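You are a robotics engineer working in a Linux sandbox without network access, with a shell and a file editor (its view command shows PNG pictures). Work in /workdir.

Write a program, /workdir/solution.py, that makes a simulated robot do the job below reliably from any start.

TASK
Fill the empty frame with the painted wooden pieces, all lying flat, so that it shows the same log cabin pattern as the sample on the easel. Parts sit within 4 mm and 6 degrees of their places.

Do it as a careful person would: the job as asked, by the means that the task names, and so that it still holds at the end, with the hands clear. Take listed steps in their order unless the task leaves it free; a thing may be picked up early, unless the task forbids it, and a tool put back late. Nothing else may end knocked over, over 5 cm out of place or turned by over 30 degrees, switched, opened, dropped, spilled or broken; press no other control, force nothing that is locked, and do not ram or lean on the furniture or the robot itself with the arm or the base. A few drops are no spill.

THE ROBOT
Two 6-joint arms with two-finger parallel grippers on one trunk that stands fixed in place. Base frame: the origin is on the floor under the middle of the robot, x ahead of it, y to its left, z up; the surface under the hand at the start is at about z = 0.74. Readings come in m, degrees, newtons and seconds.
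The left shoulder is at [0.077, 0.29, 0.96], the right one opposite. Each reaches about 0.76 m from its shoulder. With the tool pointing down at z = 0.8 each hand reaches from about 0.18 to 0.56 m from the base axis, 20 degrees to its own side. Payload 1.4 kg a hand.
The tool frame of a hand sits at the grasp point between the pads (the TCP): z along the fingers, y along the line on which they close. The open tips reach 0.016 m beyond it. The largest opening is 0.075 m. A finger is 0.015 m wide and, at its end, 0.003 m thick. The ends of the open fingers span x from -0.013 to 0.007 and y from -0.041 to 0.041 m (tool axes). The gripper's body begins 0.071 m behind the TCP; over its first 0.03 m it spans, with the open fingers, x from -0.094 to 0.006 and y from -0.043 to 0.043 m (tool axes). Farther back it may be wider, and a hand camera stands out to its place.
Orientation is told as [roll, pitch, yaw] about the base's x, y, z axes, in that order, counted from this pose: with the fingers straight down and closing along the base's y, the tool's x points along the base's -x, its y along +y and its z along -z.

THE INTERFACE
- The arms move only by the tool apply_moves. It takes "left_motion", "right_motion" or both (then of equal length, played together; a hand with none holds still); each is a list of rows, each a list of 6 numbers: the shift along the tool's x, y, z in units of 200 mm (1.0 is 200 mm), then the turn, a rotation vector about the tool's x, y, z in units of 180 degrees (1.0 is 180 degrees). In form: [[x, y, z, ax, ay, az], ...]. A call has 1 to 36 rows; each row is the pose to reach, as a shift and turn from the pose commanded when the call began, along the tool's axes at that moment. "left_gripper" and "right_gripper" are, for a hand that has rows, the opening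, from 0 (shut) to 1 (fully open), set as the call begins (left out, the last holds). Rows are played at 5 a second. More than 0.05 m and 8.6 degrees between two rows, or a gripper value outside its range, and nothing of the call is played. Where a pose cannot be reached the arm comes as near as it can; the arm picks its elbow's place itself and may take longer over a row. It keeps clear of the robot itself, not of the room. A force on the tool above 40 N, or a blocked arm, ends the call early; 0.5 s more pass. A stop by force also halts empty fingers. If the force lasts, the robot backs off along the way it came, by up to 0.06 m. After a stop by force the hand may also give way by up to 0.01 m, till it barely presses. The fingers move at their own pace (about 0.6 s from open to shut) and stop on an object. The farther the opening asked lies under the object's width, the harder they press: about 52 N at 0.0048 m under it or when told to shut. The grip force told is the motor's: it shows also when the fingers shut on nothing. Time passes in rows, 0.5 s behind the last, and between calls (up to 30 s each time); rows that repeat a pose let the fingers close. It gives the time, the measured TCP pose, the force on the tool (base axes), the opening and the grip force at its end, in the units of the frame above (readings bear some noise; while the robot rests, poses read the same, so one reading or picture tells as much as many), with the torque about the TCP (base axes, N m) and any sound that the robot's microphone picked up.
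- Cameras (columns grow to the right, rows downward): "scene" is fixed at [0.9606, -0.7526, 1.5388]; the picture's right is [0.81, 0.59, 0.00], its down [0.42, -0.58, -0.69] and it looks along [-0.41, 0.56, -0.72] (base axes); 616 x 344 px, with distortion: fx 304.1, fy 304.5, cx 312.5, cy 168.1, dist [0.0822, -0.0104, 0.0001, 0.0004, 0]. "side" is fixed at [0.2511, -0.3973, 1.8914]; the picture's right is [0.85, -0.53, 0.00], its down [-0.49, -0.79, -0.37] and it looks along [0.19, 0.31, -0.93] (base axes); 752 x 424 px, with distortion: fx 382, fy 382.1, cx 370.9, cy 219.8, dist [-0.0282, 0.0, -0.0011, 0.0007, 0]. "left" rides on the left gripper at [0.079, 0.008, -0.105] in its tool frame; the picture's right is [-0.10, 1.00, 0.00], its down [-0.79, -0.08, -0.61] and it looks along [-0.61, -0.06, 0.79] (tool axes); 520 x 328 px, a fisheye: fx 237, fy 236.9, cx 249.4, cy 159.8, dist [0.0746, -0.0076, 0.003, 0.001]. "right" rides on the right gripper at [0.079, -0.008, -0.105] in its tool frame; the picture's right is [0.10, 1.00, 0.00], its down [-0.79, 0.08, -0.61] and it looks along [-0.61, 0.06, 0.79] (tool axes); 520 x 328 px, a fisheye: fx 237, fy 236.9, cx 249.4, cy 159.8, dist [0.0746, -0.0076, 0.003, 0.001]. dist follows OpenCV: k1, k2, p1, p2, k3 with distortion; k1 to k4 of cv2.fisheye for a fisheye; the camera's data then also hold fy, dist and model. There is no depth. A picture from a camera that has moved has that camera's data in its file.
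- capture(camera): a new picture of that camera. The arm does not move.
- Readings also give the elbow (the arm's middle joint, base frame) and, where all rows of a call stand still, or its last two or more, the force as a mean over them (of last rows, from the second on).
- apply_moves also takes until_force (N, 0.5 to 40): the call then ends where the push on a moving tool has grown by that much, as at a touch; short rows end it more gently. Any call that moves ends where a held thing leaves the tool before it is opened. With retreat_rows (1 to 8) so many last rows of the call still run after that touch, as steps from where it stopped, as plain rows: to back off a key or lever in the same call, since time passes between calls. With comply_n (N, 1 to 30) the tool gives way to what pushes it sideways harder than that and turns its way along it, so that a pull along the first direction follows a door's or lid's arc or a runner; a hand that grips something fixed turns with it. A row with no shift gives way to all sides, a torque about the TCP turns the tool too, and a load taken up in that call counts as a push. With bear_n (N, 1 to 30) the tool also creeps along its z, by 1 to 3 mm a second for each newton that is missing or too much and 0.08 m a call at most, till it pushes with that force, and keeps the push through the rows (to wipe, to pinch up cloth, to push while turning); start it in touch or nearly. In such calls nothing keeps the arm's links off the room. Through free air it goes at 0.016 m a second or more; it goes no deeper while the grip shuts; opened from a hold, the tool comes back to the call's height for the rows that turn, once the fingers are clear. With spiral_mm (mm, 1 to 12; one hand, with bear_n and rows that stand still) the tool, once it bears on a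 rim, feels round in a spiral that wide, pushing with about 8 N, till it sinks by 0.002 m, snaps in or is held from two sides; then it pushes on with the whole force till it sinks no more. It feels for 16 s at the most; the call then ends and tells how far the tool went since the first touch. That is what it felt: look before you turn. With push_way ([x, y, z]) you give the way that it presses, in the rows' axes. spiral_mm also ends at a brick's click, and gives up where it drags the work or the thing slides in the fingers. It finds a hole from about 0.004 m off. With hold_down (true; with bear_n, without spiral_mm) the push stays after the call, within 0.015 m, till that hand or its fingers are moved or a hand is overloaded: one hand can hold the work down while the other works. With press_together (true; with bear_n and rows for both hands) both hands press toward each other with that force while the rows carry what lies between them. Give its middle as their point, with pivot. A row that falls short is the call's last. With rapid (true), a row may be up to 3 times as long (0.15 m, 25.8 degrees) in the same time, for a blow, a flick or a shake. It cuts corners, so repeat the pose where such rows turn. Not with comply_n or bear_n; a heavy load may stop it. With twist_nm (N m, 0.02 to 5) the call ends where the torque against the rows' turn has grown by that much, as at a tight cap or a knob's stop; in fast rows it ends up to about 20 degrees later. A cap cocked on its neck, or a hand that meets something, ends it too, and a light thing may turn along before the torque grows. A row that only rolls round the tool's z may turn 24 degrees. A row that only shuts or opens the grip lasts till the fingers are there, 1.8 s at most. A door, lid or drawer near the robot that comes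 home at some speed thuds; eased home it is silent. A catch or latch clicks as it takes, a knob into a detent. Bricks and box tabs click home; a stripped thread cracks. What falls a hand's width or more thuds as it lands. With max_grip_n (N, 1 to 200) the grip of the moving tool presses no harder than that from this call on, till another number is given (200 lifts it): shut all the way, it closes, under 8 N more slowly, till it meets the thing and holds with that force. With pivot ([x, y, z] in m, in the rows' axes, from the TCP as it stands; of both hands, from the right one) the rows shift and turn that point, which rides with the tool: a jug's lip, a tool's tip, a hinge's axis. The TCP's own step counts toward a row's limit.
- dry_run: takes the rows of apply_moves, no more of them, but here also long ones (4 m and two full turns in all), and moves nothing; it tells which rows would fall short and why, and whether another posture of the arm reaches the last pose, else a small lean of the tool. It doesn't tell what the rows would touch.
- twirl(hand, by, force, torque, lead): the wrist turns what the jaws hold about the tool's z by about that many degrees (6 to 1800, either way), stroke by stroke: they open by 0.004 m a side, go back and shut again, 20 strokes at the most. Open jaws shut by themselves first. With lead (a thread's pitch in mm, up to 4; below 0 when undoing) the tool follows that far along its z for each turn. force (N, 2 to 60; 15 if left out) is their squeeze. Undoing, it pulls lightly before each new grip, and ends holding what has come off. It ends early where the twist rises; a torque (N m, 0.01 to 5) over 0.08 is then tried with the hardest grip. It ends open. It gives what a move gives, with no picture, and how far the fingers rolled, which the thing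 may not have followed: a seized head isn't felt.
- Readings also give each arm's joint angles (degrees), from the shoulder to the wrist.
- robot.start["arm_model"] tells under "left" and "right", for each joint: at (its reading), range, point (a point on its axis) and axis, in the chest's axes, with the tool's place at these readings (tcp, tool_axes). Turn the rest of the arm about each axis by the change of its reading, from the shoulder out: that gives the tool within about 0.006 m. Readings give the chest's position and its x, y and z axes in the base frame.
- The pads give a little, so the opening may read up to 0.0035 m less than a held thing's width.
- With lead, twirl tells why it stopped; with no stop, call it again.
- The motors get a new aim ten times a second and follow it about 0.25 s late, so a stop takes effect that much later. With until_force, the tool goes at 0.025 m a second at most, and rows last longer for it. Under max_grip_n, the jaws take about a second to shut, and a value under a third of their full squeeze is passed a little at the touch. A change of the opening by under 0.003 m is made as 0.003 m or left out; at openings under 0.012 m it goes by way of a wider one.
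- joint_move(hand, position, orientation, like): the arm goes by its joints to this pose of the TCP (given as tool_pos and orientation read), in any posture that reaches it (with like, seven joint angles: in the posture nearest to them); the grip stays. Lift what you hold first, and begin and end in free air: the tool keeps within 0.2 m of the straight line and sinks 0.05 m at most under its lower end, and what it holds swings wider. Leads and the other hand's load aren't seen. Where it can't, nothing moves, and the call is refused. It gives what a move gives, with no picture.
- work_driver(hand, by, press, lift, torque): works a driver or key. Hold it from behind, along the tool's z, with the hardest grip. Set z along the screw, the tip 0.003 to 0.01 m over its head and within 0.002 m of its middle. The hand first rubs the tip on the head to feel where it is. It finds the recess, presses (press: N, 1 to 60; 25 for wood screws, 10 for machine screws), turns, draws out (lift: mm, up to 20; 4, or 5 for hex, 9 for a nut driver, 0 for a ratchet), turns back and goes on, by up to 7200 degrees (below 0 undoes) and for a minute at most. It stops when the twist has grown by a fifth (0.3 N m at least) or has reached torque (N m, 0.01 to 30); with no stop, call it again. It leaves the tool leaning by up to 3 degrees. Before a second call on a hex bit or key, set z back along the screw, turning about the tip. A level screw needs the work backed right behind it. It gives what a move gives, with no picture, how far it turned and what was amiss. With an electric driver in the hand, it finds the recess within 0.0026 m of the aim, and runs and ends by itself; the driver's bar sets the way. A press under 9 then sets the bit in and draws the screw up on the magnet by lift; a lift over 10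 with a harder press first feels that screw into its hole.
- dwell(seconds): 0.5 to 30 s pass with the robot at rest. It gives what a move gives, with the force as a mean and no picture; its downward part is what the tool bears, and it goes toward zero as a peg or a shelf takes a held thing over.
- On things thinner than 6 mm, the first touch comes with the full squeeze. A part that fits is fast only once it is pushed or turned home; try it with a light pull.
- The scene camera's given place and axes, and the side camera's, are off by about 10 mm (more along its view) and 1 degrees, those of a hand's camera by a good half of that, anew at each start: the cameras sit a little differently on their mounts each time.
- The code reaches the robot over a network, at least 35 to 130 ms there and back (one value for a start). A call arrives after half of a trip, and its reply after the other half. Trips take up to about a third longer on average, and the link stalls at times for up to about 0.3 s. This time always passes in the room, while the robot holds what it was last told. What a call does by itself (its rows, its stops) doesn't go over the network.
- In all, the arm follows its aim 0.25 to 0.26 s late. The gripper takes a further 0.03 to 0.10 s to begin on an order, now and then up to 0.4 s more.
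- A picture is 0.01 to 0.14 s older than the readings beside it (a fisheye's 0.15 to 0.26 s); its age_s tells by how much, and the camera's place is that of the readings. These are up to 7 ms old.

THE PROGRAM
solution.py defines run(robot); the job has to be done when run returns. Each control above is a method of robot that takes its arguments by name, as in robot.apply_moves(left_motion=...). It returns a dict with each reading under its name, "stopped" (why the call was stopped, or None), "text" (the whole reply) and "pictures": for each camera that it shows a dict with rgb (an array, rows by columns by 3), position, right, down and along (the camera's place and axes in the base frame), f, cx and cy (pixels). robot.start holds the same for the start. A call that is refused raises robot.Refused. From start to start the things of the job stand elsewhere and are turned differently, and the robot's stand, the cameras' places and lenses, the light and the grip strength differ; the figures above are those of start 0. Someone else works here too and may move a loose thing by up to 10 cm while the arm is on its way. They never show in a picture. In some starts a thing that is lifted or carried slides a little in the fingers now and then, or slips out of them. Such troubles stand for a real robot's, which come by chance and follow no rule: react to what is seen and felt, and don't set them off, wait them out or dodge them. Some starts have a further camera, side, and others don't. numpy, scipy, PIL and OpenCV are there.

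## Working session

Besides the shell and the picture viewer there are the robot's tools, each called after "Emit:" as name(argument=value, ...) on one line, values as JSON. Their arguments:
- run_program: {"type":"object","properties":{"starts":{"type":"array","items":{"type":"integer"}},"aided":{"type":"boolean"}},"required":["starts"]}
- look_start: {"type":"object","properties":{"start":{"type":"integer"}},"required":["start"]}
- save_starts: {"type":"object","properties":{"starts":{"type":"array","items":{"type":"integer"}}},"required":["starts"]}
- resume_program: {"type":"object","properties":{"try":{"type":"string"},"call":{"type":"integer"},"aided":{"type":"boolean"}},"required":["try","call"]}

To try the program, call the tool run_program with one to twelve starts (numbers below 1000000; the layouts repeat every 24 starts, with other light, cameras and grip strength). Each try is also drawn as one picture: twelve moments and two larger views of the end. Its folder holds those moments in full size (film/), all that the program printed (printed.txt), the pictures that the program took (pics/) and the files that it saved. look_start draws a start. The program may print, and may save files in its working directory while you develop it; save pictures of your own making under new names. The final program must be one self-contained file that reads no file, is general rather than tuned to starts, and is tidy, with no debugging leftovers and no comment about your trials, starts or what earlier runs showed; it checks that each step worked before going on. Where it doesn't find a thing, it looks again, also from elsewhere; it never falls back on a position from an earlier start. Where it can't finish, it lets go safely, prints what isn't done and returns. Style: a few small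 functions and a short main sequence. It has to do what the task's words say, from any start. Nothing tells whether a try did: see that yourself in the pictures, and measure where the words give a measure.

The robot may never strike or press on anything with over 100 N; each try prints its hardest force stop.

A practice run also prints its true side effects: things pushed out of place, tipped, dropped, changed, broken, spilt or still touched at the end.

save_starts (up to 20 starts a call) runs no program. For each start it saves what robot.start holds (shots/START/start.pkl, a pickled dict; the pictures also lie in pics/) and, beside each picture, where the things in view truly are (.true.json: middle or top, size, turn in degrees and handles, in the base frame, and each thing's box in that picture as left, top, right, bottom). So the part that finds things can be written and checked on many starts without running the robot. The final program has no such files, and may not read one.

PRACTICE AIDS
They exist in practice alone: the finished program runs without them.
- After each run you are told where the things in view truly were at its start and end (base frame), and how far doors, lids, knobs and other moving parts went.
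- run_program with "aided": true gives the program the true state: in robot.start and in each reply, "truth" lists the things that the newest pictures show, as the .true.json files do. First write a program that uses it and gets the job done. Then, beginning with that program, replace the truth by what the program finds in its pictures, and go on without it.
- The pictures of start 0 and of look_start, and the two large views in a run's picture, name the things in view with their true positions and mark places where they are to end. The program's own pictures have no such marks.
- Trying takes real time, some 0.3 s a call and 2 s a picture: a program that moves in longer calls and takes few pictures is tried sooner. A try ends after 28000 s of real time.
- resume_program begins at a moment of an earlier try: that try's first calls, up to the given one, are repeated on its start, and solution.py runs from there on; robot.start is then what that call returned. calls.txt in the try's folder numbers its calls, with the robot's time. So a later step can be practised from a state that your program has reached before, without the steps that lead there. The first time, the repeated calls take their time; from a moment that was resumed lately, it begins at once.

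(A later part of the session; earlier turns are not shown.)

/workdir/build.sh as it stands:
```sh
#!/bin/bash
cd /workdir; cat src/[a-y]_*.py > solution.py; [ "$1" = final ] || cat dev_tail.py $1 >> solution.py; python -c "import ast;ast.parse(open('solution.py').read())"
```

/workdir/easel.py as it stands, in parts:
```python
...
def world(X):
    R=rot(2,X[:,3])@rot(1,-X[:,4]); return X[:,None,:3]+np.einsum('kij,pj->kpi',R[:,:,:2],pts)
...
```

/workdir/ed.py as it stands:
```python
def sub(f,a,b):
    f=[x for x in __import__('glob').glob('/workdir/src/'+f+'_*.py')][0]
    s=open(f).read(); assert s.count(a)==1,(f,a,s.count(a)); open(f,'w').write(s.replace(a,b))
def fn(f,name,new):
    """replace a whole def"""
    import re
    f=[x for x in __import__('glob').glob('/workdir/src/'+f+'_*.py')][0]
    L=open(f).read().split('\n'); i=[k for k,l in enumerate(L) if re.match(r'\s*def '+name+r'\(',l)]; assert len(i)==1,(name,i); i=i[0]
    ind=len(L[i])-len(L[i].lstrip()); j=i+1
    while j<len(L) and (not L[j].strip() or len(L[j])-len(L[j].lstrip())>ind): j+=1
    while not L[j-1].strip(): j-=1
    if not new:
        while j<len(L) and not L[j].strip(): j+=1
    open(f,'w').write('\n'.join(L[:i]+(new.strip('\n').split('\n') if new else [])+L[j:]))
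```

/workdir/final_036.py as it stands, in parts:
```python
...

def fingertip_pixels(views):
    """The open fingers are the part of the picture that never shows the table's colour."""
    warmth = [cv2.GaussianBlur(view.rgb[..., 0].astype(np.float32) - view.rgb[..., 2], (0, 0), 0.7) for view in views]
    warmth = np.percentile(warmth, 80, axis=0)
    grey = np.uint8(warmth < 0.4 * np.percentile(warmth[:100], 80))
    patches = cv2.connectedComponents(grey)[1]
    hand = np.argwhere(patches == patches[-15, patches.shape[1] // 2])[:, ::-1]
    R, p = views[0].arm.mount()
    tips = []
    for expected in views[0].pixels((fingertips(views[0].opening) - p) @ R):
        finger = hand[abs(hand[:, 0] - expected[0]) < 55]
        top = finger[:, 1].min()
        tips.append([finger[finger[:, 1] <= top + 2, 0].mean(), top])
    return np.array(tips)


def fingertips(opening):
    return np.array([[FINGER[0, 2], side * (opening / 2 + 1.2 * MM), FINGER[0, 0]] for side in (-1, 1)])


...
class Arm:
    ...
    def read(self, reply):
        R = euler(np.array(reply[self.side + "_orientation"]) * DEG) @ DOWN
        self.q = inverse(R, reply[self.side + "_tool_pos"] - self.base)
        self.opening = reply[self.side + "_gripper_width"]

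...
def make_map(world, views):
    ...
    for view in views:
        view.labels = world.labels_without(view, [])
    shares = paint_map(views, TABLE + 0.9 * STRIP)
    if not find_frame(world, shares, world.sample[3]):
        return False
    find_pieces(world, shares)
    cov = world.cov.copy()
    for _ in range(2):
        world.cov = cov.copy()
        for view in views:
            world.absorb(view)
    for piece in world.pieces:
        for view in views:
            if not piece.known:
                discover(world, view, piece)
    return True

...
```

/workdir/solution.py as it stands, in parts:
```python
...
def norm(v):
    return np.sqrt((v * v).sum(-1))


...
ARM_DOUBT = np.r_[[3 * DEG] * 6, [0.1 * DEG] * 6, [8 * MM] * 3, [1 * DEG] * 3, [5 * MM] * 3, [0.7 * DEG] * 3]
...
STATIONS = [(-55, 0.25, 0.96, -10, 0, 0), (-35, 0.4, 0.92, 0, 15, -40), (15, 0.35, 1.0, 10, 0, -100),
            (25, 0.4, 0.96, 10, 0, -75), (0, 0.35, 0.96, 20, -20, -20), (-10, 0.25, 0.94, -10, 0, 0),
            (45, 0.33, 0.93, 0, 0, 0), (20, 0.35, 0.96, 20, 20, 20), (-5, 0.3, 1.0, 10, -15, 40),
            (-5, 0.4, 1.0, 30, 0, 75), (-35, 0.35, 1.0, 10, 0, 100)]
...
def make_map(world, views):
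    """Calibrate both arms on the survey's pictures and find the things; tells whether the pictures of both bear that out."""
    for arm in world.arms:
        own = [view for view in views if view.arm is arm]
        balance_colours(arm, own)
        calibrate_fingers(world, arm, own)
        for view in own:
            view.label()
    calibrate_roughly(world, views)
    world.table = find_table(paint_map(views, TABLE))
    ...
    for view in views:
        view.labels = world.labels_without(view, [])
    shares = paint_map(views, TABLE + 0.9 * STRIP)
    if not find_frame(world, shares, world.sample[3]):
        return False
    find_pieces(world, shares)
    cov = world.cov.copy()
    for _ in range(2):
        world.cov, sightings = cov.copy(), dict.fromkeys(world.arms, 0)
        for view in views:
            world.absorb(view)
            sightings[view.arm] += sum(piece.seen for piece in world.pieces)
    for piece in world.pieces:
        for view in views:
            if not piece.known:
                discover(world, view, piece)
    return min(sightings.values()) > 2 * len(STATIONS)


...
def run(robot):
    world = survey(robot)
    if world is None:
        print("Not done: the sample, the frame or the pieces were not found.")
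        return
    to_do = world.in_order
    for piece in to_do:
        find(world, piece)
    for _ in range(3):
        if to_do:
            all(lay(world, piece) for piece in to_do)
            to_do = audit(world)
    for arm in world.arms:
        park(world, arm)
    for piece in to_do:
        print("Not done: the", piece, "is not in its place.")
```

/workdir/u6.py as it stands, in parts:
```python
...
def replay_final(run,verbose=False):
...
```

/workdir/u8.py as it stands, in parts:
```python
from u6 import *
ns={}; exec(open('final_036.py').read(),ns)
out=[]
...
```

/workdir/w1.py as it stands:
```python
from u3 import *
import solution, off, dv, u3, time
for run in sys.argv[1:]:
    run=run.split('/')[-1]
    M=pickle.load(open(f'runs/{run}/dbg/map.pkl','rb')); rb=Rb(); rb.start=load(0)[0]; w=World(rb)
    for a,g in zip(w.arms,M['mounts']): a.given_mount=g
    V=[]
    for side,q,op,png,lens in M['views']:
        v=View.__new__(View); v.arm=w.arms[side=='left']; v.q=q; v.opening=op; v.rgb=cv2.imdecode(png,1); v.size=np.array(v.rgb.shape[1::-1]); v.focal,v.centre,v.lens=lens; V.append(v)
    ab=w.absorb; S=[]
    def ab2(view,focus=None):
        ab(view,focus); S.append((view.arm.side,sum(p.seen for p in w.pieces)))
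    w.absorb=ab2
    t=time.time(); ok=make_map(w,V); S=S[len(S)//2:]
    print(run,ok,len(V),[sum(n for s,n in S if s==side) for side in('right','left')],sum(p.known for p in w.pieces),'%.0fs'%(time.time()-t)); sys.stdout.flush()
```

```bash
cd /workdir && export OMP_NUM_THREADS=1 OPENBLAS_NUM_THREADS=1 && sed -i 's/S.append((view.arm.side,sum(p.seen for p in w.pieces)))/S.append((view.arm.side,np.array([sum(p.seen for p in w.pieces),sum(p.shown>4 for p in w.pieces)])))/; s/\[sum(n for s,n in S if s==side) for side/[sum(n for s,n in S if s==side).tolist() for side/' w1.py && (head -37 maps.txt | xargs python w1.py > w1a.txt 2>&1 &) ; cd /workdir; sleep 3; tail -36 maps.txt | timeout 570 xargs python w1.py > w1b.txt 2>&1; sleep 10; cat w1a.txt w1b.txt | awk '{print $1,$2,$4,$5,$6,$7,$8}'
```

```text
014_start0 True [[54, 54], [41, 41]] 17
014_start3 True [[64, 64], [61, 61]] 17
015_start3 True [[64, 64], [61, 61]] 17
015_start4 True [[61, 62], [57, 57]] 17
016_start21 True [[61, 61], [55, 55]] 17
016_start3 True [[64, 64], [61, 61]] 17
016_start4 True [[61, 62], [57, 57]] 17
017_start0 True [[52, 52], [41, 41]] 17
017_start1 True [[65, 65], [48, 49]] 17
017_start21 True [[61, 61], [53, 57]] 17
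017_start3 True [[64, 64], [61, 61]] 17
017_start4 True [[61, 62], [57, 57]] 17
017_start5 True [[54, 54], [64, 64]] 17
018_start5 True [[54, 53], [64, 64]] 17
019_start5 True [[54, 53], [63, 63]] 17
024_start1 True [[65, 65], [48, 49]] 17
026_start0 True [[54, 53], [39, 39]] 17
026_start1 True [[65, 65], [48, 49]] 17
026_start15 False [[64, 64], [4, 4]] 17
026_start21 True [[60, 60], [55, 55]] 17
026_start4 True [[61, 62], [57, 57]] 17
026_start6 True [[52, 52], [53, 53]] 17
031_start50 True [[49, 49], [61, 61]] 17
031_start54 True [[42, 42], [52, 52]] 17
031_start57 True [[55, 55], [51, 51]] 17
031_start61 True [[58, 58], [46, 46]] 17
031_start63 False [[56, 59], [3, 3]] 17
031_start69 True [[63, 63], [56, 56]] 17
031_start72 True [[52, 52], [45, 45]] 17
032_start73 True [[56, 57], [50, 50]] 17
032_start76 True [[61, 61], [53, 52]] 17
032_start78 True [[46, 46], [49, 49]] 17
032_start80 True [[46, 46], [59, 59]] 17
032_start81 True [[53, 53], [51, 51]] 17
032_start82 True [[49, 49], [65, 65]] 17
032_start83 True [[47, 47], [57, 57]] 17
032_start87 False [[64, 64], [4, 4]] 17
032_start88 True [[51, 51], [58, 58]] 17
032_start92 True [[56, 56], [70, 70]] 17
032_start93 True [[64, 64], [54, 54]] 17
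032_start96 True [[55, 55], [47, 45]] 17
033_start101 True [[50, 50], [63, 63]] 17
033_start103 True [[53, 53], [51, 51]] 17
033_start108 True [[50, 50], [58, 58]] 17
033_start109 True [[58, 58], [48, 48]] 17
033_start110 True [[60, 60], [58, 57]] 17
033_start111 False [[62, 62], [4, 4]] 17
033_start113 True [[59, 59], [61, 61]] 17
033_start117 True [[65, 68], [55, 55]] 17
033_start69 True [[61, 61], [56, 56]] 17
033_start87 False [[63, 63], [4, 4]] 16
033_start98 True [[49, 49], [61, 61]] 17
033_start99 True [[57, 56], [59, 59]] 17
034_start114 True [[58, 58], [52, 52]] 17
034_start115 True [[54, 55], [54, 54]] 17
034_start118 True [[59, 59], [61, 61]] 17
034_start119 True [[51, 51], [55, 55]] 17
034_start120 True [[52, 52], [45, 45]] 17
034_start121 True [[59, 59], [48, 49]] 17
034_start122 True [[49, 48], [60, 60]] 17
034_start123 True [[59, 58], [62, 62]] 17
034_start127 True [[53, 53], [54, 54]] 17
034_start135 False [[66, 65], [4, 4]] 17
034_start140 True [[58, 58], [64, 64]] 17
034_start141 True [[60, 60], [51, 51]] 17
035_start122 True [[49, 49], [60, 60]] 17
035_start141 True [[60, 60], [52, 52]] 17
035_start145 True [[62, 61], [52, 52]] 17
035_start146 True [[49, 49], [61, 60]] 17
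035_start151 True [[55, 53], [53, 53]] 17
035_start164 True [[59, 59], [66, 66]] 17
035_start165 True [[64, 64], [53, 53]] 17
035_start167 True [[48, 49], [53, 53]] 17
```

```bash
cd /workdir && export OMP_NUM_THREADS=1 OPENBLAS_NUM_THREADS=1 && cat > w2.py <<'E'
from u6 import *
import re
old=open('final_036.py').read()
i=old.index('def fingertip_pixels'); j=old.index('def fingertips(')
if sys.argv[2]=='old': exec(old[i:j],m.__dict__)
replay_final(sys.argv[1],True)
E
python w2.py 036_start168 old | tail -24; python w2.py 036_start168 new | tail -3
```

```text
22 l frame 0 0.00 0 [ 484.95 -155.52] seen 1 / 1 []
23 r frame 0 0.00 0 [ 484.95 -155.52] seen 0 / 0 []
24 r frame 0 0.00 0 [ 484.95 -155.52] seen 0 / 0 []
25 r frame 0 0.00 0 [ 484.95 -155.52] seen 0 / 0 []
26 r frame 0 0.00 0 [ 484.95 -155.52] seen 0 / 0 []
27 r frame 0 0.10 1 [ 484.95 -155.52] seen 0 / 0 []
28 r frame 0 0.00 0 [ 484.95 -155.52] seen 0 / 1 []
29 r frame 0 0.00 0 [ 484.95 -155.52] seen 0 / 0 []
30 r frame 0 0.00 0 [ 484.95 -155.52] seen 0 / 0 []
31 r frame 0 0.00 0 [ 484.95 -155.52] seen 0 / 0 []
32 r frame 0 0.00 0 [ 484.95 -155.52] seen 0 / 0 []
33 r frame 0 0.00 0 [ 484.95 -155.52] seen 0 / 0 []
34 l frame 0 0.00 0 [ 484.95 -155.52] seen 2 / 2 []
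35 l frame 0 0.00 0 [ 484.95 -155.52] seen 2 / 2 []
36 l frame 0 0.00 0 [ 484.95 -155.52] seen 5 / 5 []
37 l frame 1 0.83 14 [ 485.13 -154.85] seen 7 / 7 []
38 l frame 0 0.00 0 [ 485.76 -155.38] seen 5 / 5 []
39 l frame 0 0.00 0 [ 485.6  -155.27] seen 4 / 4 []
40 l frame 1 0.72 21 [ 485.12 -155.59] seen 6 / 6 []
41 l frame 0 0.00 0 [ 485.07 -155.64] seen 6 / 6 []
42 l frame 0 0.00 0 [ 485.08 -155.69] seen 5 / 5 []
43 l frame 0 0.00 0 [ 485.06 -155.67] seen 4 / 4 []
44 l frame 0 0.00 0 [ 485.04 -155.66] seen 1 / 1 []
False
43 l frame 0 0.00 0 [ 466.82 -161.39] seen 4 / 4 []
44 l frame 0 0.00 0 [ 466.82 -161.39] seen 1 / 1 []
True
```

```bash
cd /workdir && export OMP_NUM_THREADS=1 OPENBLAS_NUM_THREADS=1 && cat >> w2.py <<'E'
E
sed -i 's/^replay_final(sys.argv\[1\],True)/w,V,_=replay_final(sys.argv[1],False)\nfor a in w.arms: print(a.error\/ARM_DOUBT, norm(a.error\/ARM_DOUBT))/' w2.py && python w2.py 036_start168 old | tail -3; python w2.py 036_start168 new | tail -3
sed -i "s/'%.0fs'%(time.time()-t))/['%.1f'%norm(a.error\/ARM_DOUBT) for a in w.arms],['%.1f'%abs(a.error\/ARM_DOUBT).max() for a in w.arms])/" w1.py; (head -37 maps.txt | tail -22| xargs python w1.py > w1a.txt 2>&1 &) ; sleep 3; tail -36 maps.txt | timeout 500 xargs python w1.py > w1b.txt 2>&1;  cat w1a.txt w1b.txt | awk '{print $1,$9,$10,$11,$12}' | tr -d "[]'," | paste - - -
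```

```text
False
[ -0.     0.     0.     0.     0.    -0.    -0.     0.     0.     0.     0.    -0.    -0.    -0.    -0.    -0.     0.    -0.   -13.25   1.37  -6.92  -0.81  -5.1    4.26] 16.43216289090418
[-0.19  0.47 -0.68  0.06  0.58  0.79 -0.31  0.37  0.45  0.31  0.57  0.05 -0.15  0.41 -0.63  0.23 -0.68  0.24  3.41  0.16 -1.3  -0.04  0.13  0.17] 4.133629149560966
True
[-0.6   0.32 -0.23  1.27 -0.52  1.72 -0.18  0.23  0.25  0.37 -0.39 -0.07 -0.9  -0.56 -0.83 -0.21 -0.73 -0.22 -2.7  -0.32  2.72  0.42 -0.7  -0.41] 4.885954255041219
[-0.52  0.43 -0.72  0.1   0.58  0.79 -0.36  0.38  0.45  0.34  0.58  0.05 -1.28  0.91 -0.69  0.18 -0.56  0.04  3.44  0.16 -1.33 -0.05  0.12  0.18] 4.457813738096917
024_start1 3.7 3.0 1.9 1.6	026_start0 3.5 3.0 1.8 1.5	026_start1 3.4 3.0 1.8 1.6
026_start15 4.0 1.7 2.9 0.9	026_start21 3.7 3.0 2.2 1.5	026_start4 3.0 2.3 1.3 1.0
026_start6 2.9 3.5 1.1 1.8	031_start50 3.2 3.3 1.6 1.6	031_start54 4.4 3.7 3.5 1.5
031_start57 4.3 3.5 2.5 1.8	031_start61 3.0 3.6 1.7 2.7	031_start63 2.5 3.2 1.2 1.8
031_start69 3.3 3.4 1.4 1.8	031_start72 3.1 3.2 1.7 1.3	032_start73 3.8 2.6 1.8 1.3
032_start76 2.7 2.3 1.3 1.0	032_start78 3.0 4.7 1.6 3.3	032_start80 2.2 2.8 1.0 1.5
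032_start81 3.9 3.4 2.3 1.4	032_start82 3.4 3.4 1.5 2.0	032_start83 4.3 3.9 3.2 2.3
032_start87 3.1 3.4 1.2 3.1	032_start88 2.1 3.0 1.2 1.4	032_start92 3.9 3.5 2.6 1.6
032_start93 3.0 3.7 1.8 2.1	032_start96 3.4 2.6 1.7 1.3	033_start101 3.1 3.4 2.2 1.9
033_start103 3.5 2.8 1.7 1.2	033_start108 3.2 3.9 2.0 2.9	033_start109 2.9 2.7 1.3 1.4
033_start110 3.8 2.8 2.9 1.6	033_start111 3.0 2.6 2.1 1.4	033_start113 4.7 3.8 2.4 2.4
033_start117 5.6 4.2 2.3 2.0	033_start69 2.9 3.3 1.4 1.8	033_start87 2.5 3.4 1.0 3.1
033_start98 2.9 4.5 1.5 2.7	033_start99 2.7 2.0 1.1 1.1	034_start114 3.3 4.1 2.2 2.3
034_start115 3.3 3.2 1.6 1.6	034_start118 2.5 2.9 1.5 1.4	034_start119 4.1 3.4 1.7 1.5
034_start120 3.5 2.5 1.6 1.4	034_start121 3.8 2.4 2.3 1.4	034_start122 3.5 3.3 1.5 2.1
034_start123 2.4 2.5 1.1 1.3	034_start127 3.4 2.8 2.2 1.1	034_start135 2.3 2.4 1.0 2.0
034_start140 3.7 3.7 2.0 1.4	034_start141 3.4 3.8 1.5 1.9	035_start122 3.4 3.4 1.5 2.1
035_start141 3.1 3.6 1.4 1.9	035_start145 3.7 3.8 1.9 2.6	035_start146 3.4 3.6 1.9 1.9
035_start151 2.9 3.2 1.3 2.1	035_start164 2.7 4.0 1.4 2.0	035_start165 4.3 3.6 1.8 1.9
035_start167 3.1 3.9 1.9 2.0		
```

```bash
cd /workdir && export OMP_NUM_THREADS=1 OPENBLAS_NUM_THREADS=1 && python - <<'E'
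from ed import *
sub('f','tells whether the pictures of both bear that out.','tells whether that gave a plausible result.')
sub('f','world.cov, sightings = cov.copy(), dict.fromkeys(world.arms, 0)','world.cov = cov.copy()')
sub('f','            sightings[view.arm] += sum(piece.seen for piece in world.pieces)\n','')
sub('f','return min(sightings.values()) > 2 * len(STATIONS)','return all(norm(arm.error / ARM_DOUBT) < 9 for arm in world.arms)')
sub('h','"Not done: the sample, the frame or the pieces were not found."','"Not done: the sample and the frame could not be made out."')
E
./build.sh final && diff solution.py final_036.py; python w2.py 036_start168 old | tail -3 | cut -c1-20; python w2.py 036_start168 new | tail -3 | cut -c1-20; python w1.py 034_start135 033_start117 032_start87; python -m pyflakes solution.py 2>&1 | head
```

```text
335c335
<     """The open fingers are the large parts of the picture that never show the table's colour."""
---
>     """The open fingers are the part of the picture that never shows the table's colour."""
338c338,340
<     patches = cv2.connectedComponents(np.uint8(warmth < 0.4 * np.percentile(warmth[:100], 80)))[1]
---
>     grey = np.uint8(warmth < 0.4 * np.percentile(warmth[:100], 80))
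>     patches = cv2.connectedComponents(grey)[1]
>     hand = np.argwhere(patches == patches[-15, patches.shape[1] // 2])[:, ::-1]
342,344c344,346
<         near = patches * (abs(np.arange(patches.shape[1]) - expected[0]) < 55)
<         rows, columns = np.nonzero(near == 1 + np.bincount(near.ravel())[1:].argmax())
<         tips.append([columns[rows <= rows.min() + 2].mean(), rows.min()])
---
>         finger = hand[abs(hand[:, 0] - expected[0]) < 55]
>         top = finger[:, 1].min()
>         tips.append([finger[finger[:, 1] <= top + 2, 0].mean(), top])
1025c1027
<     """Calibrate both arms on the survey's pictures and find the things; tells whether that gave a plausible result."""
---
>     """Calibrate both arms on the survey's pictures and find the things; tells whether sample and frame were found."""
1053c1055
<     return all(norm(arm.error / ARM_DOUBT) < 9 for arm in world.arms)
---
>     return True
1424c1426
<     """Look over the table with both hands, from other sides again if the things are not made out."""
---
>     """Look over the table with both hands, from other sides again if the sample or the frame is not found."""
1712c1714
<         print("Not done: the sample and the frame could not be made out.")
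---
>         print("Not done: the sample or the frame was not found.")
False
[ -0.     0.     0. 
[-0.19  0.47 -0.68  
True
[-0.6   0.32 -0.23  
[-0.52  0.43 -0.72  
034_start135 True 22 [[66, 65], [4, 4]] 17 ['2.3', '2.4'] ['1.0', '2.0']
033_start117 True 22 [[65, 68], [55, 55]] 17 ['5.6', '4.2'] ['2.3', '2.0']
032_start87 True 22 [[64, 64], [4, 4]] 17 ['3.1', '3.4'] ['1.2', '3.1']
python3.13: No module named pyflakes
```

Emit:
run_program(starts=[168,180,181,182,183,184,185,186,187,188,189,190], aided=false)

```text
start 168: the program ran to its end; ended at 1086 s after 644 calls; force stops 0; side effects: none; picture: runs/038_start168/film.png
truly, at the start (base frame, m): empty frame middle [0.483, -0.151, 0.747], turned 179.0 degrees; red wooden square middle [0.427, 0.007, 0.749], turned -127.0 degrees; white wooden strip middle [0.558, -0.508, 0.749], turned -44.0 degrees; white wooden strip middle [0.505, 0.035, 0.749], turned -19.0 degrees; green wooden strip middle [0.294, 0.014, 0.749], turned 48.0 degrees; green wooden strip middle [0.46, 0.349, 0.749], turned -97.0 degrees; yellow wooden strip middle [0.327, 0.178, 0.749], turned -20.0 degrees; yellow wooden strip middle [0.526, -0.399, 0.749], turned -106.0 degrees; blue wooden strip middle [0.605, 0.385, 0.749], turned 80.0 degrees; blue wooden strip middle [0.424, -0.347, 0.749], turned 69.0 degrees; pink wooden strip middle [0.691, -0.086, 0.749], turned -43.0 degrees; pink wooden strip middle [0.547, -0.611, 0.749], turned 128.0 degrees; purple wooden strip middle [0.548, 0.163, 0.749], turned 116.0 degrees; purple wooden strip middle [0.692, -0.181, 0.749], turned -9.0 degrees; cream wooden strip middle [0.69, 0.155, 0.749], turned -153.0 degrees; cream wooden strip middle [0.57,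 -0.3, 0.749], turned -6.0 degrees
truly, at the end (base frame, m): empty frame middle [0.488, -0.149, 0.747], turned 178.0 degrees; red wooden square middle [0.49, -0.147, 0.755], turned -92.0 degrees; white wooden strip middle [0.517, -0.148, 0.755], turned 88.0 degrees; white wooden strip middle [0.498, -0.174, 0.755], turned -2.0 degrees; green wooden strip middle [0.462, -0.155, 0.755], turned 88.0 degrees; green wooden strip middle [0.491, -0.12, 0.755], turned 178.0 degrees; yellow wooden strip middle [0.534, -0.149, 0.755], turned -92.0 degrees; yellow wooden strip middle [0.497, -0.192, 0.755], turned 178.0 degrees; blue wooden strip middle [0.444, -0.155, 0.755], turned 88.0 degrees; blue wooden strip middle [0.491, -0.102, 0.755], turned -2.0 degrees; pink wooden strip middle [0.552, -0.15, 0.755], turned -92.0 degrees; pink wooden strip middle [0.496, -0.211, 0.755], turned 178.0 degrees; purple wooden strip middle [0.426, -0.154, 0.755], turned -92.0 degrees; purple wooden strip middle [0.49, -0.085, 0.755], turned -2.0 degrees; cream wooden strip middle [0.57, -0.151, 0.755], turned -92.0 degrees; cream wooden strip middle [0.495, -0.23, 0.755], turned -2.0 degrees

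start 180: the program ran to its end; ended at 1021 s after 584 calls; force stops 0; side effects: none; picture: runs/038_start180/film.png
truly, at the start (base frame, m): empty frame middle [0.51, -0.04, 0.747], turned -86.0 degrees; red wooden square middle [0.242, 0.237, 0.749], turned -141.0 degrees; white wooden strip middle [0.311, -0.422, 0.749], turned 175.0 degrees; white wooden strip middle [0.407, 0.144, 0.749], turned 8.0 degrees; green wooden strip middle [0.561, 0.322, 0.749], turned -47.0 degrees; green wooden strip middle [0.651, 0.175, 0.749], turned 47.0 degrees; yellow wooden strip middle [0.215, 0.156, 0.749], turned 179.0 degrees; yellow wooden strip middle [0.588, -0.23, 0.749], turned 93.0 degrees; blue wooden strip middle [0.449, 0.341, 0.749], turned -97.0 degrees; blue wooden strip middle [0.727, -0.24, 0.749], turned 32.0 degrees; pink wooden strip middle [0.307, -0.066, 0.749], turned -126.0 degrees; pink wooden strip middle [0.377, -0.31, 0.749], turned 151.0 degrees; purple wooden strip middle [0.49, 0.258, 0.749], turned 171.0 degrees; purple wooden strip middle [0.506, -0.302, 0.749], turned -69.0 degrees; cream wooden strip middle [0.665, 0.435, 0.749], turned -139.0 degrees; cream wooden strip middle [0.326, -0.222, 0.749], turned -10.0 degrees
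truly, at the end (base frame, m): empty frame middle [0.51, -0.04, 0.747], turned -86.0 degrees; red wooden square middle [0.512, -0.038, 0.755], turned -176.0 degrees; white wooden strip middle [0.539, -0.036, 0.755], turned 94.0 degrees; white wooden strip middle [0.523, -0.065, 0.755], turned 4.0 degrees; green wooden strip middle [0.485, -0.049, 0.755], turned -86.0 degrees; green wooden strip middle [0.51, -0.011, 0.755], turned -176.0 degrees; yellow wooden strip middle [0.556, -0.035, 0.755], turned 94.0 degrees; yellow wooden strip middle [0.524, -0.083, 0.755], turned 4.0 degrees; blue wooden strip middle [0.467, -0.05, 0.755], turned 94.0 degrees; blue wooden strip middle [0.509, 0.006, 0.755], turned -176.0 degrees; pink wooden strip middle [0.574, -0.034, 0.755], turned 94.0 degrees; pink wooden strip middle [0.525, -0.1, 0.755], turned -176.0 degrees; purple wooden strip middle [0.449, -0.052, 0.755], turned 94.0 degrees; purple wooden strip middle [0.507, 0.024, 0.755], turned 4.0 degrees; cream wooden strip middle [0.592, -0.033, 0.755], turned -86.0 degrees; cream wooden strip middle [0.526, -0.119, 0.755], turned 4.0 degrees

start 181: the program ran to its end; ended at 1043 s after 598 calls; force stops 0; side effects: none; picture: runs/038_start181/film.png
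truly, at the start (base frame, m): empty frame middle [0.51, -0.07, 0.747], turned -90.0 degrees; red wooden square middle [0.399, 0.356, 0.749], turned 124.0 degrees; white wooden strip middle [0.44, -0.573, 0.749], turned 152.0 degrees; white wooden strip middle [0.488, 0.146, 0.749], turned -38.0 degrees; green wooden strip middle [0.289, 0.15, 0.749], turned 64.0 degrees; green wooden strip middle [0.627, 0.361, 0.749], turned -32.0 degrees; yellow wooden strip middle [0.293, 0.061, 0.749], turned -124.0 degrees; yellow wooden strip middle [0.532, -0.511, 0.749], turned 14.0 degrees; blue wooden strip middle [0.451, 0.271, 0.749], turned -127.0 degrees; blue wooden strip middle [0.349, -0.27, 0.749], turned 41.0 degrees; pink wooden strip middle [0.362, -0.401, 0.749], turned 143.0 degrees; pink wooden strip middle [0.572, -0.443, 0.749], turned 12.0 degrees; purple wooden strip middle [0.719, 0.125, 0.749], turned -129.0 degrees; purple wooden strip middle [0.534, -0.301, 0.749], turned -18.0 degrees; cream wooden strip middle [0.463, 0.075, 0.749], turned -3.0 degrees; cream wooden strip middle [0.716, -0.254, 0.749], turned 171.0 degrees
truly, at the end (base frame, m): empty frame middle [0.51, -0.07, 0.747], turned -90.0 degrees; red wooden square middle [0.512, -0.069, 0.755], turned 180.0 degrees; white wooden strip middle [0.539, -0.069, 0.755], turned -90.0 degrees; white wooden strip middle [0.521, -0.096, 0.755], turned 180.0 degrees; green wooden strip middle [0.485, -0.078, 0.755], turned 90.0 degrees; green wooden strip middle [0.511, -0.041, 0.755], turned 0.0 degrees; yellow wooden strip middle [0.557, -0.068, 0.755], turned -90.0 degrees; yellow wooden strip middle [0.52, -0.114, 0.755], turned 0.0 degrees; blue wooden strip middle [0.466, -0.077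, 0.755], turned 90.0 degrees; blue wooden strip middle [0.512, -0.023, 0.755], turned 0.0 degrees; pink wooden strip middle [0.574, -0.069, 0.755], turned 90.0 degrees; pink wooden strip middle [0.52, -0.132, 0.755], turned 0.0 degrees; purple wooden strip middle [0.448, -0.077, 0.755], turned 90.0 degrees; purple wooden strip middle [0.511, -0.006, 0.755], turned 0.0 degrees; cream wooden strip middle [0.592, -0.069, 0.755], turned 90.0 degrees; cream wooden strip middle [0.52, -0.15, 0.755], turned 180.0 degrees

start 182: the program ran to its end; ended at 1133 s after 653 calls; force stops 0; side effects: none; picture: runs/038_start182/film.png
truly, at the start (base frame, m): empty frame middle [0.57, -0.059, 0.747], turned 175.0 degrees; red wooden square middle [0.482, 0.245, 0.749], turned -131.0 degrees; white wooden strip middle [0.406, -0.278, 0.749], turned 171.0 degrees; white wooden strip middle [0.387, 0.001, 0.749], turned 172.0 degrees; green wooden strip middle [0.45, 0.383, 0.749], turned 60.0 degrees; green wooden strip middle [0.668, 0.435, 0.749], turned 36.0 degrees; yellow wooden strip middle [0.303, 0.343, 0.749], turned 99.0 degrees; yellow wooden strip middle [0.679, -0.391, 0.749], turned 112.0 degrees; blue wooden strip middle [0.507, 0.142, 0.749], turned 73.0 degrees; blue wooden strip middle [0.434, -0.338, 0.749], turned 9.0 degrees; pink wooden strip middle [0.545, -0.27, 0.749], turned 88.0 degrees; pink wooden strip middle [0.549, -0.498, 0.749], turned 168.0 degrees; purple wooden strip middle [0.305, 0.121, 0.749], turned -46.0 degrees; purple wooden strip middle [0.645, -0.261, 0.749], turned 118.0 degrees; cream wooden strip middle [0.479, 0.299, 0.749], turned 3.0 degrees; cream wooden strip middle [0.339, -0.123, 0.749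], turned -114.0 degrees
truly, at the end (base frame, m): empty frame middle [0.571, -0.059, 0.747], turned 175.0 degrees; red wooden square middle [0.573, -0.057, 0.755], turned -5.0 degrees; white wooden strip middle [0.6, -0.059, 0.755], turned 85.0 degrees; white wooden strip middle [0.579, -0.085, 0.755], turned 175.0 degrees; green wooden strip middle [0.545, -0.064, 0.755], turned 85.0 degrees; green wooden strip middle [0.575, -0.03, 0.755], turned -5.0 degrees; yellow wooden strip middle [0.617, -0.061, 0.755], turned -95.0 degrees; yellow wooden strip middle [0.577, -0.103, 0.755], turned 175.0 degrees; blue wooden strip middle [0.527, -0.062, 0.755], turned 85.0 degrees; blue wooden strip middle [0.577, -0.012, 0.755], turned -5.0 degrees; pink wooden strip middle [0.635, -0.063, 0.755], turned 85.0 degrees; pink wooden strip middle [0.576, -0.121, 0.755], turned 175.0 degrees; purple wooden strip middle [0.509, -0.061, 0.755], turned -95.0 degrees; purple wooden strip middle [0.578, 0.005, 0.755], turned 175.0 degrees; cream wooden strip middle [0.653, -0.065, 0.755], turned -95.0 degrees; cream wooden strip middle [0.574, -0.139, 0.755], turned 175.0 degrees

start 183: the program ran to its end; ended at 1024 s after 605 calls; force stops 0; side effects: none; picture: runs/038_start183/film.png
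truly, at the start (base frame, m): empty frame middle [0.437, -0.394, 0.747], turned -134.0 degrees; red wooden square middle [0.617, -0.239, 0.749], turned 132.0 degrees; white wooden strip middle [0.312, -0.263, 0.749], turned 21.0 degrees; white wooden strip middle [0.623, -0.067, 0.749], turned 163.0 degrees; green wooden strip middle [0.718, -0.373, 0.749], turned -115.0 degrees; green wooden strip middle [0.762, -0.099, 0.749], turned -114.0 degrees; yellow wooden strip middle [0.493, -0.154, 0.749], turned -42.0 degrees; yellow wooden strip middle [0.389, -0.561, 0.749], turned 144.0 degrees; blue wooden strip middle [0.74, -0.041, 0.749], turned -124.0 degrees; blue wooden strip middle [0.132, -0.673, 0.749], turned 83.0 degrees; pink wooden strip middle [0.104, -0.485, 0.749], turned 27.0 degrees; pink wooden strip middle [0.188, -0.806, 0.749], turned -84.0 degrees; purple wooden strip middle [0.363, -0.071, 0.749], turned 163.0 degrees; purple wooden strip middle [0.199, -0.556, 0.749], turned -61.0 degrees; cream wooden strip middle [0.763, -0.222, 0.749], turned 47.0 degrees; cream wooden strip middle [0.241, -0.496, 0.749], turned -42.0 degrees
truly, at the end (base frame, m): empty frame middle [0.437, -0.395, 0.747], turned -135.0 degrees; red wooden square middle [0.44, -0.395, 0.755], turned 45.0 degrees; white wooden strip middle [0.459, -0.414, 0.755], turned 45.0 degrees; white wooden strip middle [0.427, -0.42, 0.755], turned 135.0 degrees; green wooden strip middle [0.414, -0.382, 0.755], turned 45.0 degrees; green wooden strip middle [0.459, -0.375, 0.755], turned 135.0 degrees; yellow wooden strip middle [0.472, -0.426, 0.755], turned 45.0 degrees; yellow wooden strip middle [0.414, -0.433, 0.755], turned 135.0 degrees; blue wooden strip middle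 [0.401, -0.369, 0.755], turned -135.0 degrees; blue wooden strip middle [0.471, -0.363, 0.755], turned 135.0 degrees; pink wooden strip middle [0.484, -0.439, 0.755], turned -135.0 degrees; pink wooden strip middle [0.402, -0.445, 0.755], turned -45.0 degrees; purple wooden strip middle [0.388, -0.357, 0.755], turned -135.0 degrees; purple wooden strip middle [0.483, -0.35, 0.755], turned -45.0 degrees; cream wooden strip middle [0.497, -0.451, 0.755], turned 45.0 degrees; cream wooden strip middle [0.388, -0.459, 0.755], turned -45.0 degrees

start 184: the program ran to its end; ended at 1123 s after 618 calls; force stops 0; side effects: none; picture: runs/038_start184/film.png
truly, at the start (base frame, m): empty frame middle [0.548, 0.032, 0.747], turned -91.0 degrees; red wooden square middle [0.512, 0.522, 0.749], turned -156.0 degrees; white wooden strip middle [0.729, -0.323, 0.749], turned -149.0 degrees; white wooden strip middle [0.533, 0.171, 0.749], turned 2.0 degrees; green wooden strip middle [0.452, 0.269, 0.749], turned 112.0 degrees; green wooden strip middle [0.642, 0.411, 0.749], turned 120.0 degrees; yellow wooden strip middle [0.588, 0.294, 0.749], turned 79.0 degrees; yellow wooden strip middle [0.582, -0.48, 0.749], turned -28.0 degrees; blue wooden strip middle [0.348, 0.167, 0.749], turned 153.0 degrees; blue wooden strip middle [0.343, -0.088, 0.749], turned 105.0 degrees; pink wooden strip middle [0.692, -0.204, 0.749], turned -45.0 degrees; pink wooden strip middle [0.381, -0.384, 0.749], turned -143.0 degrees; purple wooden strip middle [0.749, 0.296, 0.749], turned -163.0 degrees; purple wooden strip middle [0.531, -0.269, 0.749], turned 6.0 degrees; cream wooden strip middle [0.377, 0.29, 0.749], turned -95.0 degrees; cream wooden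 strip middle [0.538, -0.13, 0.749], turned -163.0 degrees
truly, at the end (base frame, m): empty frame middle [0.548, 0.032, 0.747], turned -91.0 degrees; red wooden square middle [0.55, 0.033, 0.755], turned 179.0 degrees; white wooden strip middle [0.577, 0.033, 0.755], turned -91.0 degrees; white wooden strip middle [0.558, 0.006, 0.755], turned -1.0 degrees; green wooden strip middle [0.523, 0.025, 0.755], turned 89.0 degrees; green wooden strip middle [0.55, 0.06, 0.755], turned -1.0 degrees; yellow wooden strip middle [0.595, 0.033, 0.755], turned -91.0 degrees; yellow wooden strip middle [0.558, -0.012, 0.755], turned -1.0 degrees; blue wooden strip middle [0.505, 0.025, 0.755], turned 89.0 degrees; blue wooden strip middle [0.55, 0.078, 0.755], turned 179.0 degrees; pink wooden strip middle [0.612, 0.032, 0.755], turned 89.0 degrees; pink wooden strip middle [0.558, -0.03, 0.755], turned 179.0 degrees; purple wooden strip middle [0.486, 0.025, 0.755], turned 89.0 degrees; purple wooden strip middle [0.549, 0.096, 0.755], turned 179.0 degrees; cream wooden strip middle [0.63, 0.032, 0.755], turned -91.0 degrees; cream wooden strip middle [0.557, -0.049, 0.755], turned 179.0 degrees

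start 185: the program ran to its end; ended at 1149 s after 649 calls; force stops 0; side effects: none; picture: runs/038_start185/film.png
truly, at the start (base frame, m): empty frame middle [0.51, 0.03, 0.747], turned -90.0 degrees; red wooden square middle [0.653, 0.337, 0.749], turned -161.0 degrees; white wooden strip middle [0.526, -0.133, 0.749], turned -76.0 degrees; white wooden strip middle [0.24, 0.351, 0.749], turned -113.0 degrees; green wooden strip middle [0.513, 0.293, 0.749], turned 39.0 degrees; green wooden strip middle [0.397, 0.556, 0.749], turned -41.0 degrees; yellow wooden strip middle [0.559, 0.527, 0.749], turned -49.0 degrees; yellow wooden strip middle [0.461, -0.365, 0.749], turned -26.0 degrees; blue wooden strip middle [0.38, 0.073, 0.749], turned 93.0 degrees; blue wooden strip middle [0.304, -0.034, 0.749], turned 114.0 degrees; pink wooden strip middle [0.349, -0.126, 0.749], turned -12.0 degrees; pink wooden strip middle [0.649, -0.396, 0.749], turned -79.0 degrees; purple wooden strip middle [0.499, 0.438, 0.749], turned -19.0 degrees; purple wooden strip middle [0.478, -0.269, 0.749], turned 19.0 degrees; cream wooden strip middle [0.399, 0.385, 0.749], turned 90.0 degrees; cream wooden strip middle [0.27, -0.238, 0.749], turned 59.0 degrees
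truly, at the end (base frame, m): empty frame middle [0.51, 0.031, 0.747], turned -90.0 degrees; red wooden square middle [0.511, 0.032, 0.755], turned -180.0 degrees; white wooden strip middle [0.539, 0.032, 0.755], turned -90.0 degrees; white wooden strip middle [0.521, 0.005, 0.755], turned -180.0 degrees; green wooden strip middle [0.485, 0.023, 0.755], turned -90.0 degrees; green wooden strip middle [0.511, 0.059, 0.755], turned 0.0 degrees; yellow wooden strip middle [0.557, 0.032, 0.755], turned -90.0 degrees; yellow wooden strip middle [0.521, -0.013, 0.755], turned 0.0 degrees; blue wooden strip middle [0.467, 0.023, 0.755], turned 90.0 degrees; blue wooden strip middle [0.512, 0.077, 0.755], turned -180.0 degrees; pink wooden strip middle [0.575, 0.032, 0.755], turned -90.0 degrees; pink wooden strip middle [0.521, -0.031, 0.755], turned -180.0 degrees; purple wooden strip middle [0.449, 0.023, 0.755], turned -90.0 degrees; purple wooden strip middle [0.511, 0.095, 0.755], turned 0.0 degrees; cream wooden strip middle [0.592, 0.032, 0.755], turned 90.0 degrees; cream wooden strip middle [0.521, -0.049, 0.755], turned -180.0 degrees

start 186: the program ran to its end; ended at 910 s after 548 calls; force stops 0; side effects: none; picture: runs/038_start186/film.png
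truly, at the start (base frame, m): empty frame middle [0.455, -0.117, 0.747], turned 167.0 degrees; red wooden square middle [0.684, 0.107, 0.749], turned -104.0 degrees; white wooden strip middle [0.748, -0.288, 0.749], turned 121.0 degrees; white wooden strip middle [0.612, -0.094, 0.749], turned 107.0 degrees; green wooden strip middle [0.461, 0.251, 0.749], turned -9.0 degrees; green wooden strip middle [0.448, 0.128, 0.749], turned 121.0 degrees; yellow wooden strip middle [0.573, 0.237, 0.749], turned -54.0 degrees; yellow wooden strip middle [0.476, -0.48, 0.749], turned 10.0 degrees; blue wooden strip middle [0.56, 0.112, 0.749], turned 105.0 degrees; blue wooden strip middle [0.65, -0.306, 0.749], turned 104.0 degrees; pink wooden strip middle [0.286, -0.446, 0.749], turned -102.0 degrees; pink wooden strip middle [0.381, -0.619, 0.749], turned 120.0 degrees; purple wooden strip middle [0.448, 0.328, 0.749], turned 38.0 degrees; purple wooden strip middle [0.511, -0.41, 0.749], turned 13.0 degrees; cream wooden strip middle [0.269, 0.134, 0.749], turned -58.0 degrees; cream wooden strip middle [0.355, -0.32, 0.749], turned 180.0 degrees
truly, at the end (base frame, m): empty frame middle [0.455, -0.116, 0.747], turned 167.0 degrees; red wooden square middle [0.457, -0.115, 0.755], turned 77.0 degrees; white wooden strip middle [0.483, -0.121, 0.755], turned -103.0 degrees; white wooden strip middle [0.46, -0.143, 0.755], turned 167.0 degrees; green wooden strip middle [0.429, -0.118, 0.755], turned -102.0 degrees; green wooden strip middle [0.463, -0.088, 0.755], turned 167.0 degrees; yellow wooden strip middle [0.501, -0.125, 0.755], turned 77.0 degrees; yellow wooden strip middle [0.455, -0.161, 0.755], turned -13.0 degrees; blue wooden strip middle [0.411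, -0.114, 0.755], turned 77.0 degrees; blue wooden strip middle [0.466, -0.071, 0.755], turned -13.0 degrees; pink wooden strip middle [0.518, -0.129, 0.755], turned 77.0 degrees; pink wooden strip middle [0.451, -0.178, 0.755], turned 167.0 degrees; purple wooden strip middle [0.393, -0.11, 0.755], turned -103.0 degrees; purple wooden strip middle [0.47, -0.054, 0.755], turned -13.0 degrees; cream wooden strip middle [0.535, -0.133, 0.755], turned -103.0 degrees; cream wooden strip middle [0.447, -0.196, 0.755], turned 167.0 degrees

start 187: the program ran to its end; ended at 1040 s after 596 calls; force stops 0; side effects: none; picture: runs/038_start187/film.png
truly, at the start (base frame, m): empty frame middle [0.51, -0.07, 0.747], turned -90.0 degrees; red wooden square middle [0.339, 0.101, 0.749], turned 43.0 degrees; white wooden strip middle [0.323, -0.103, 0.749], turned 170.0 degrees; white wooden strip middle [0.312, -0.189, 0.749], turned 50.0 degrees; green wooden strip middle [0.376, 0.426, 0.749], turned -68.0 degrees; green wooden strip middle [0.702, 0.319, 0.749], turned 141.0 degrees; yellow wooden strip middle [0.316, 0.204, 0.749], turned -100.0 degrees; yellow wooden strip middle [0.547, -0.422, 0.749], turned -158.0 degrees; blue wooden strip middle [0.469, 0.183, 0.749], turned -65.0 degrees; blue wooden strip middle [0.213, -0.285, 0.749], turned -117.0 degrees; pink wooden strip middle [0.328, 0.013, 0.749], turned -33.0 degrees; pink wooden strip middle [0.442, -0.51, 0.749], turned 18.0 degrees; purple wooden strip middle [0.499, 0.379, 0.749], turned -66.0 degrees; purple wooden strip middle [0.545, -0.328, 0.749], turned -148.0 degrees; cream wooden strip middle [0.729, 0.128, 0.749], turned 121.0 degrees; cream wooden strip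 middle [0.439, -0.247, 0.749], turned -1.0 degrees
truly, at the end (base frame, m): empty frame middle [0.51, -0.07, 0.747], turned -90.0 degrees; red wooden square middle [0.511, -0.068, 0.755], turned 0.0 degrees; white wooden strip middle [0.538, -0.068, 0.755], turned 89.0 degrees; white wooden strip middle [0.52, -0.096, 0.755], turned 0.0 degrees; green wooden strip middle [0.485, -0.077, 0.755], turned 90.0 degrees; green wooden strip middle [0.512, -0.041, 0.755], turned 0.0 degrees; yellow wooden strip middle [0.557, -0.068, 0.755], turned -90.0 degrees; yellow wooden strip middle [0.521, -0.113, 0.755], turned 180.0 degrees; blue wooden strip middle [0.467, -0.077, 0.755], turned -90.0 degrees; blue wooden strip middle [0.511, -0.023, 0.755], turned 0.0 degrees; pink wooden strip middle [0.574, -0.068, 0.755], turned -90.0 degrees; pink wooden strip middle [0.52, -0.131, 0.755], turned 0.0 degrees; purple wooden strip middle [0.449, -0.077, 0.755], turned -90.0 degrees; purple wooden strip middle [0.511, -0.005, 0.755], turned 180.0 degrees; cream wooden strip middle [0.592, -0.068, 0.755], turned -90.0 degrees; cream wooden strip middle [0.52, -0.149, 0.755], turned 0.0 degrees

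start 188: the program ran to its end; ended at 1384 s after 774 calls; force stops 0; side effects: none; picture: runs/038_start188/film.png
truly, at the start (base frame, m): empty frame middle [0.594, -0.075, 0.747], turned 94.0 degrees; red wooden square middle [0.522, 0.207, 0.749], turned -14.0 degrees; white wooden strip middle [0.606, -0.551, 0.749], turned -152.0 degrees; white wooden strip middle [0.508, 0.156, 0.749], turned -5.0 degrees; green wooden strip middle [0.593, 0.251, 0.749], turned -128.0 degrees; green wooden strip middle [0.519, 0.433, 0.749], turned -1.0 degrees; yellow wooden strip middle [0.49, 0.356, 0.749], turned 64.0 degrees; yellow wooden strip middle [0.354, -0.486, 0.749], turned -117.0 degrees; blue wooden strip middle [0.437, 0.186, 0.749], turned 105.0 degrees; blue wooden strip middle [0.404, -0.131, 0.749], turned -77.0 degrees; pink wooden strip middle [0.33, -0.367, 0.749], turned -129.0 degrees; pink wooden strip middle [0.486, -0.513, 0.749], turned -71.0 degrees; purple wooden strip middle [0.351, 0.074, 0.749], turned 113.0 degrees; purple wooden strip middle [0.395, -0.271, 0.749], turned -163.0 degrees; cream wooden strip middle [0.277, 0.239, 0.749], turned 100.0 degrees; cream wooden strip middle [0.572, -0.231, 0.749], turned 176.0 degrees
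truly, at the end (base frame, m): empty frame middle [0.595, -0.075, 0.747], turned 93.0 degrees; red wooden square middle [0.597, -0.073, 0.755], turned -87.0 degrees; white wooden strip middle [0.624, -0.071, 0.755], turned 93.0 degrees; white wooden strip middle [0.607, -0.099, 0.755], turned 3.0 degrees; green wooden strip middle [0.57, -0.083, 0.755], turned 93.0 degrees; green wooden strip middle [0.595, -0.046, 0.755], turned 3.0 degrees; yellow wooden strip middle [0.641, -0.07, 0.755], turned -87.0 degrees; yellow wooden strip middle [0.608, -0.117, 0.755], turned 3.0 degrees; blue wooden strip middle [0.552, -0.084, 0.755], turned 93.0 degrees; blue wooden strip middle [0.594, -0.028, 0.755], turned -177.0 degrees; pink wooden strip middle [0.659, -0.069, 0.755], turned 93.0 degrees; pink wooden strip middle [0.609, -0.135, 0.755], turned 3.0 degrees; purple wooden strip middle [0.534, -0.086, 0.755], turned -87.0 degrees; purple wooden strip middle [0.593, -0.01, 0.755], turned -177.0 degrees; cream wooden strip middle [0.677, -0.069, 0.755], turned 93.0 degrees; cream wooden strip middle [0.61, -0.154, 0.755], turned -177.0 degrees

start 189: the program ran to its end; ended at 826 s after 526 calls; force stops 0; side effects: none; picture: runs/038_start189/film.png
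truly, at the start (base frame, m): empty frame middle [0.405, -0.079, 0.747], turned -3.0 degrees; red wooden square middle [0.601, -0.176, 0.749], turned 117.0 degrees; white wooden strip middle [0.459, -0.227, 0.749], turned 157.0 degrees; white wooden strip middle [0.532, 0.177, 0.749], turned -64.0 degrees; green wooden strip middle [0.57, 0.384, 0.749], turned 160.0 degrees; green wooden strip middle [0.543, 0.273, 0.749], turned -169.0 degrees; yellow wooden strip middle [0.62, 0.072, 0.749], turned 160.0 degrees; yellow wooden strip middle [0.235, -0.301, 0.749], turned -65.0 degrees; blue wooden strip middle [0.657, 0.194, 0.749], turned -1.0 degrees; blue wooden strip middle [0.623, -0.331, 0.749], turned -76.0 degrees; pink wooden strip middle [0.451, -0.373, 0.749], turned 10.0 degrees; pink wooden strip middle [0.297, -0.612, 0.749], turned -159.0 degrees; purple wooden strip middle [0.361, 0.122, 0.749], turned 70.0 degrees; purple wooden strip middle [0.484, -0.447, 0.749], turned 9.0 degrees; cream wooden strip middle [0.324, 0.37, 0.749], turned -154.0 degrees; cream wooden strip middle [0.367, -0.309, 0.749], turned 13.0 degrees
truly, at the end (base frame, m): empty frame middle [0.406, -0.078, 0.747], turned -3.0 degrees; red wooden square middle [0.406, -0.076, 0.755], turned 87.0 degrees; white wooden strip middle [0.433, -0.078, 0.755], turned -93.0 degrees; white wooden strip middle [0.414, -0.104, 0.755], turned -3.0 degrees; green wooden strip middle [0.379, -0.084, 0.755], turned 87.0 degrees; green wooden strip middle [0.408, -0.05, 0.755], turned 177.0 degrees; yellow wooden strip middle [0.452, -0.079, 0.755], turned 87.0 degrees; yellow wooden strip middle [0.413, -0.122, 0.755], turned -3.0 degrees; blue wooden strip middle [0.361, -0.083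, 0.755], turned -93.0 degrees; blue wooden strip middle [0.409, -0.032, 0.755], turned 177.0 degrees; pink wooden strip middle [0.47, -0.08, 0.755], turned 87.0 degrees; pink wooden strip middle [0.412, -0.14, 0.755], turned 177.0 degrees; purple wooden strip middle [0.343, -0.082, 0.755], turned 87.0 degrees; purple wooden strip middle [0.409, -0.014, 0.755], turned -3.0 degrees; cream wooden strip middle [0.488, -0.081, 0.755], turned -93.0 degrees; cream wooden strip middle [0.411, -0.158, 0.755], turned -3.0 degrees

start 190: the program ran to its end; ended at 912 s after 527 calls; force stops 0; side effects: none; picture: runs/038_start190/film.png
truly, at the start (base frame, m): empty frame middle [0.524, -0.066, 0.747], turned -102.0 degrees; red wooden square middle [0.31, 0.337, 0.749], turned 71.0 degrees; white wooden strip middle [0.456, -0.257, 0.749], turned 138.0 degrees; white wooden strip middle [0.292, 0.041, 0.749], turned -119.0 degrees; green wooden strip middle [0.668, 0.32, 0.749], turned 16.0 degrees; green wooden strip middle [0.357, 0.419, 0.749], turned 26.0 degrees; yellow wooden strip middle [0.533, 0.477, 0.749], turned 175.0 degrees; yellow wooden strip middle [0.571, -0.481, 0.749], turned -167.0 degrees; blue wooden strip middle [0.686, 0.131, 0.749], turned 97.0 degrees; blue wooden strip middle [0.333, -0.193, 0.749], turned 156.0 degrees; pink wooden strip middle [0.328, -0.053, 0.749], turned 124.0 degrees; pink wooden strip middle [0.667, -0.29, 0.749], turned 88.0 degrees; purple wooden strip middle [0.388, 0.262, 0.749], turned 158.0 degrees; purple wooden strip middle [0.358, -0.497, 0.749], turned 145.0 degrees; cream wooden strip middle [0.485, 0.351, 0.749], turned -11.0 degrees; cream wooden strip middle [0.286, -0.284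, 0.749], turned 158.0 degrees
truly, at the end (base frame, m): empty frame middle [0.525, -0.066, 0.747], turned -103.0 degrees; red wooden square middle [0.527, -0.064, 0.755], turned -13.0 degrees; white wooden strip middle [0.553, -0.07, 0.755], turned -103.0 degrees; white wooden strip middle [0.53, -0.092, 0.755], turned 167.0 degrees; green wooden strip middle [0.498, -0.067, 0.755], turned -103.0 degrees; green wooden strip middle [0.533, -0.038, 0.755], turned -13.0 degrees; yellow wooden strip middle [0.57, -0.074, 0.755], turned 77.0 degrees; yellow wooden strip middle [0.525, -0.11, 0.755], turned 167.0 degrees; blue wooden strip middle [0.481, -0.063, 0.755], turned 77.0 degrees; blue wooden strip middle [0.536, -0.021, 0.755], turned 167.0 degrees; pink wooden strip middle [0.588, -0.079, 0.755], turned 77.0 degrees; pink wooden strip middle [0.521, -0.128, 0.755], turned 167.0 degrees; purple wooden strip middle [0.463, -0.059, 0.755], turned 77.0 degrees; purple wooden strip middle [0.54, -0.003, 0.755], turned 167.0 degrees; cream wooden strip middle [0.605, -0.082, 0.755], turned -103.0 degrees; cream wooden strip middle [0.517, -0.146, 0.755], turned 167.0 degrees
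```

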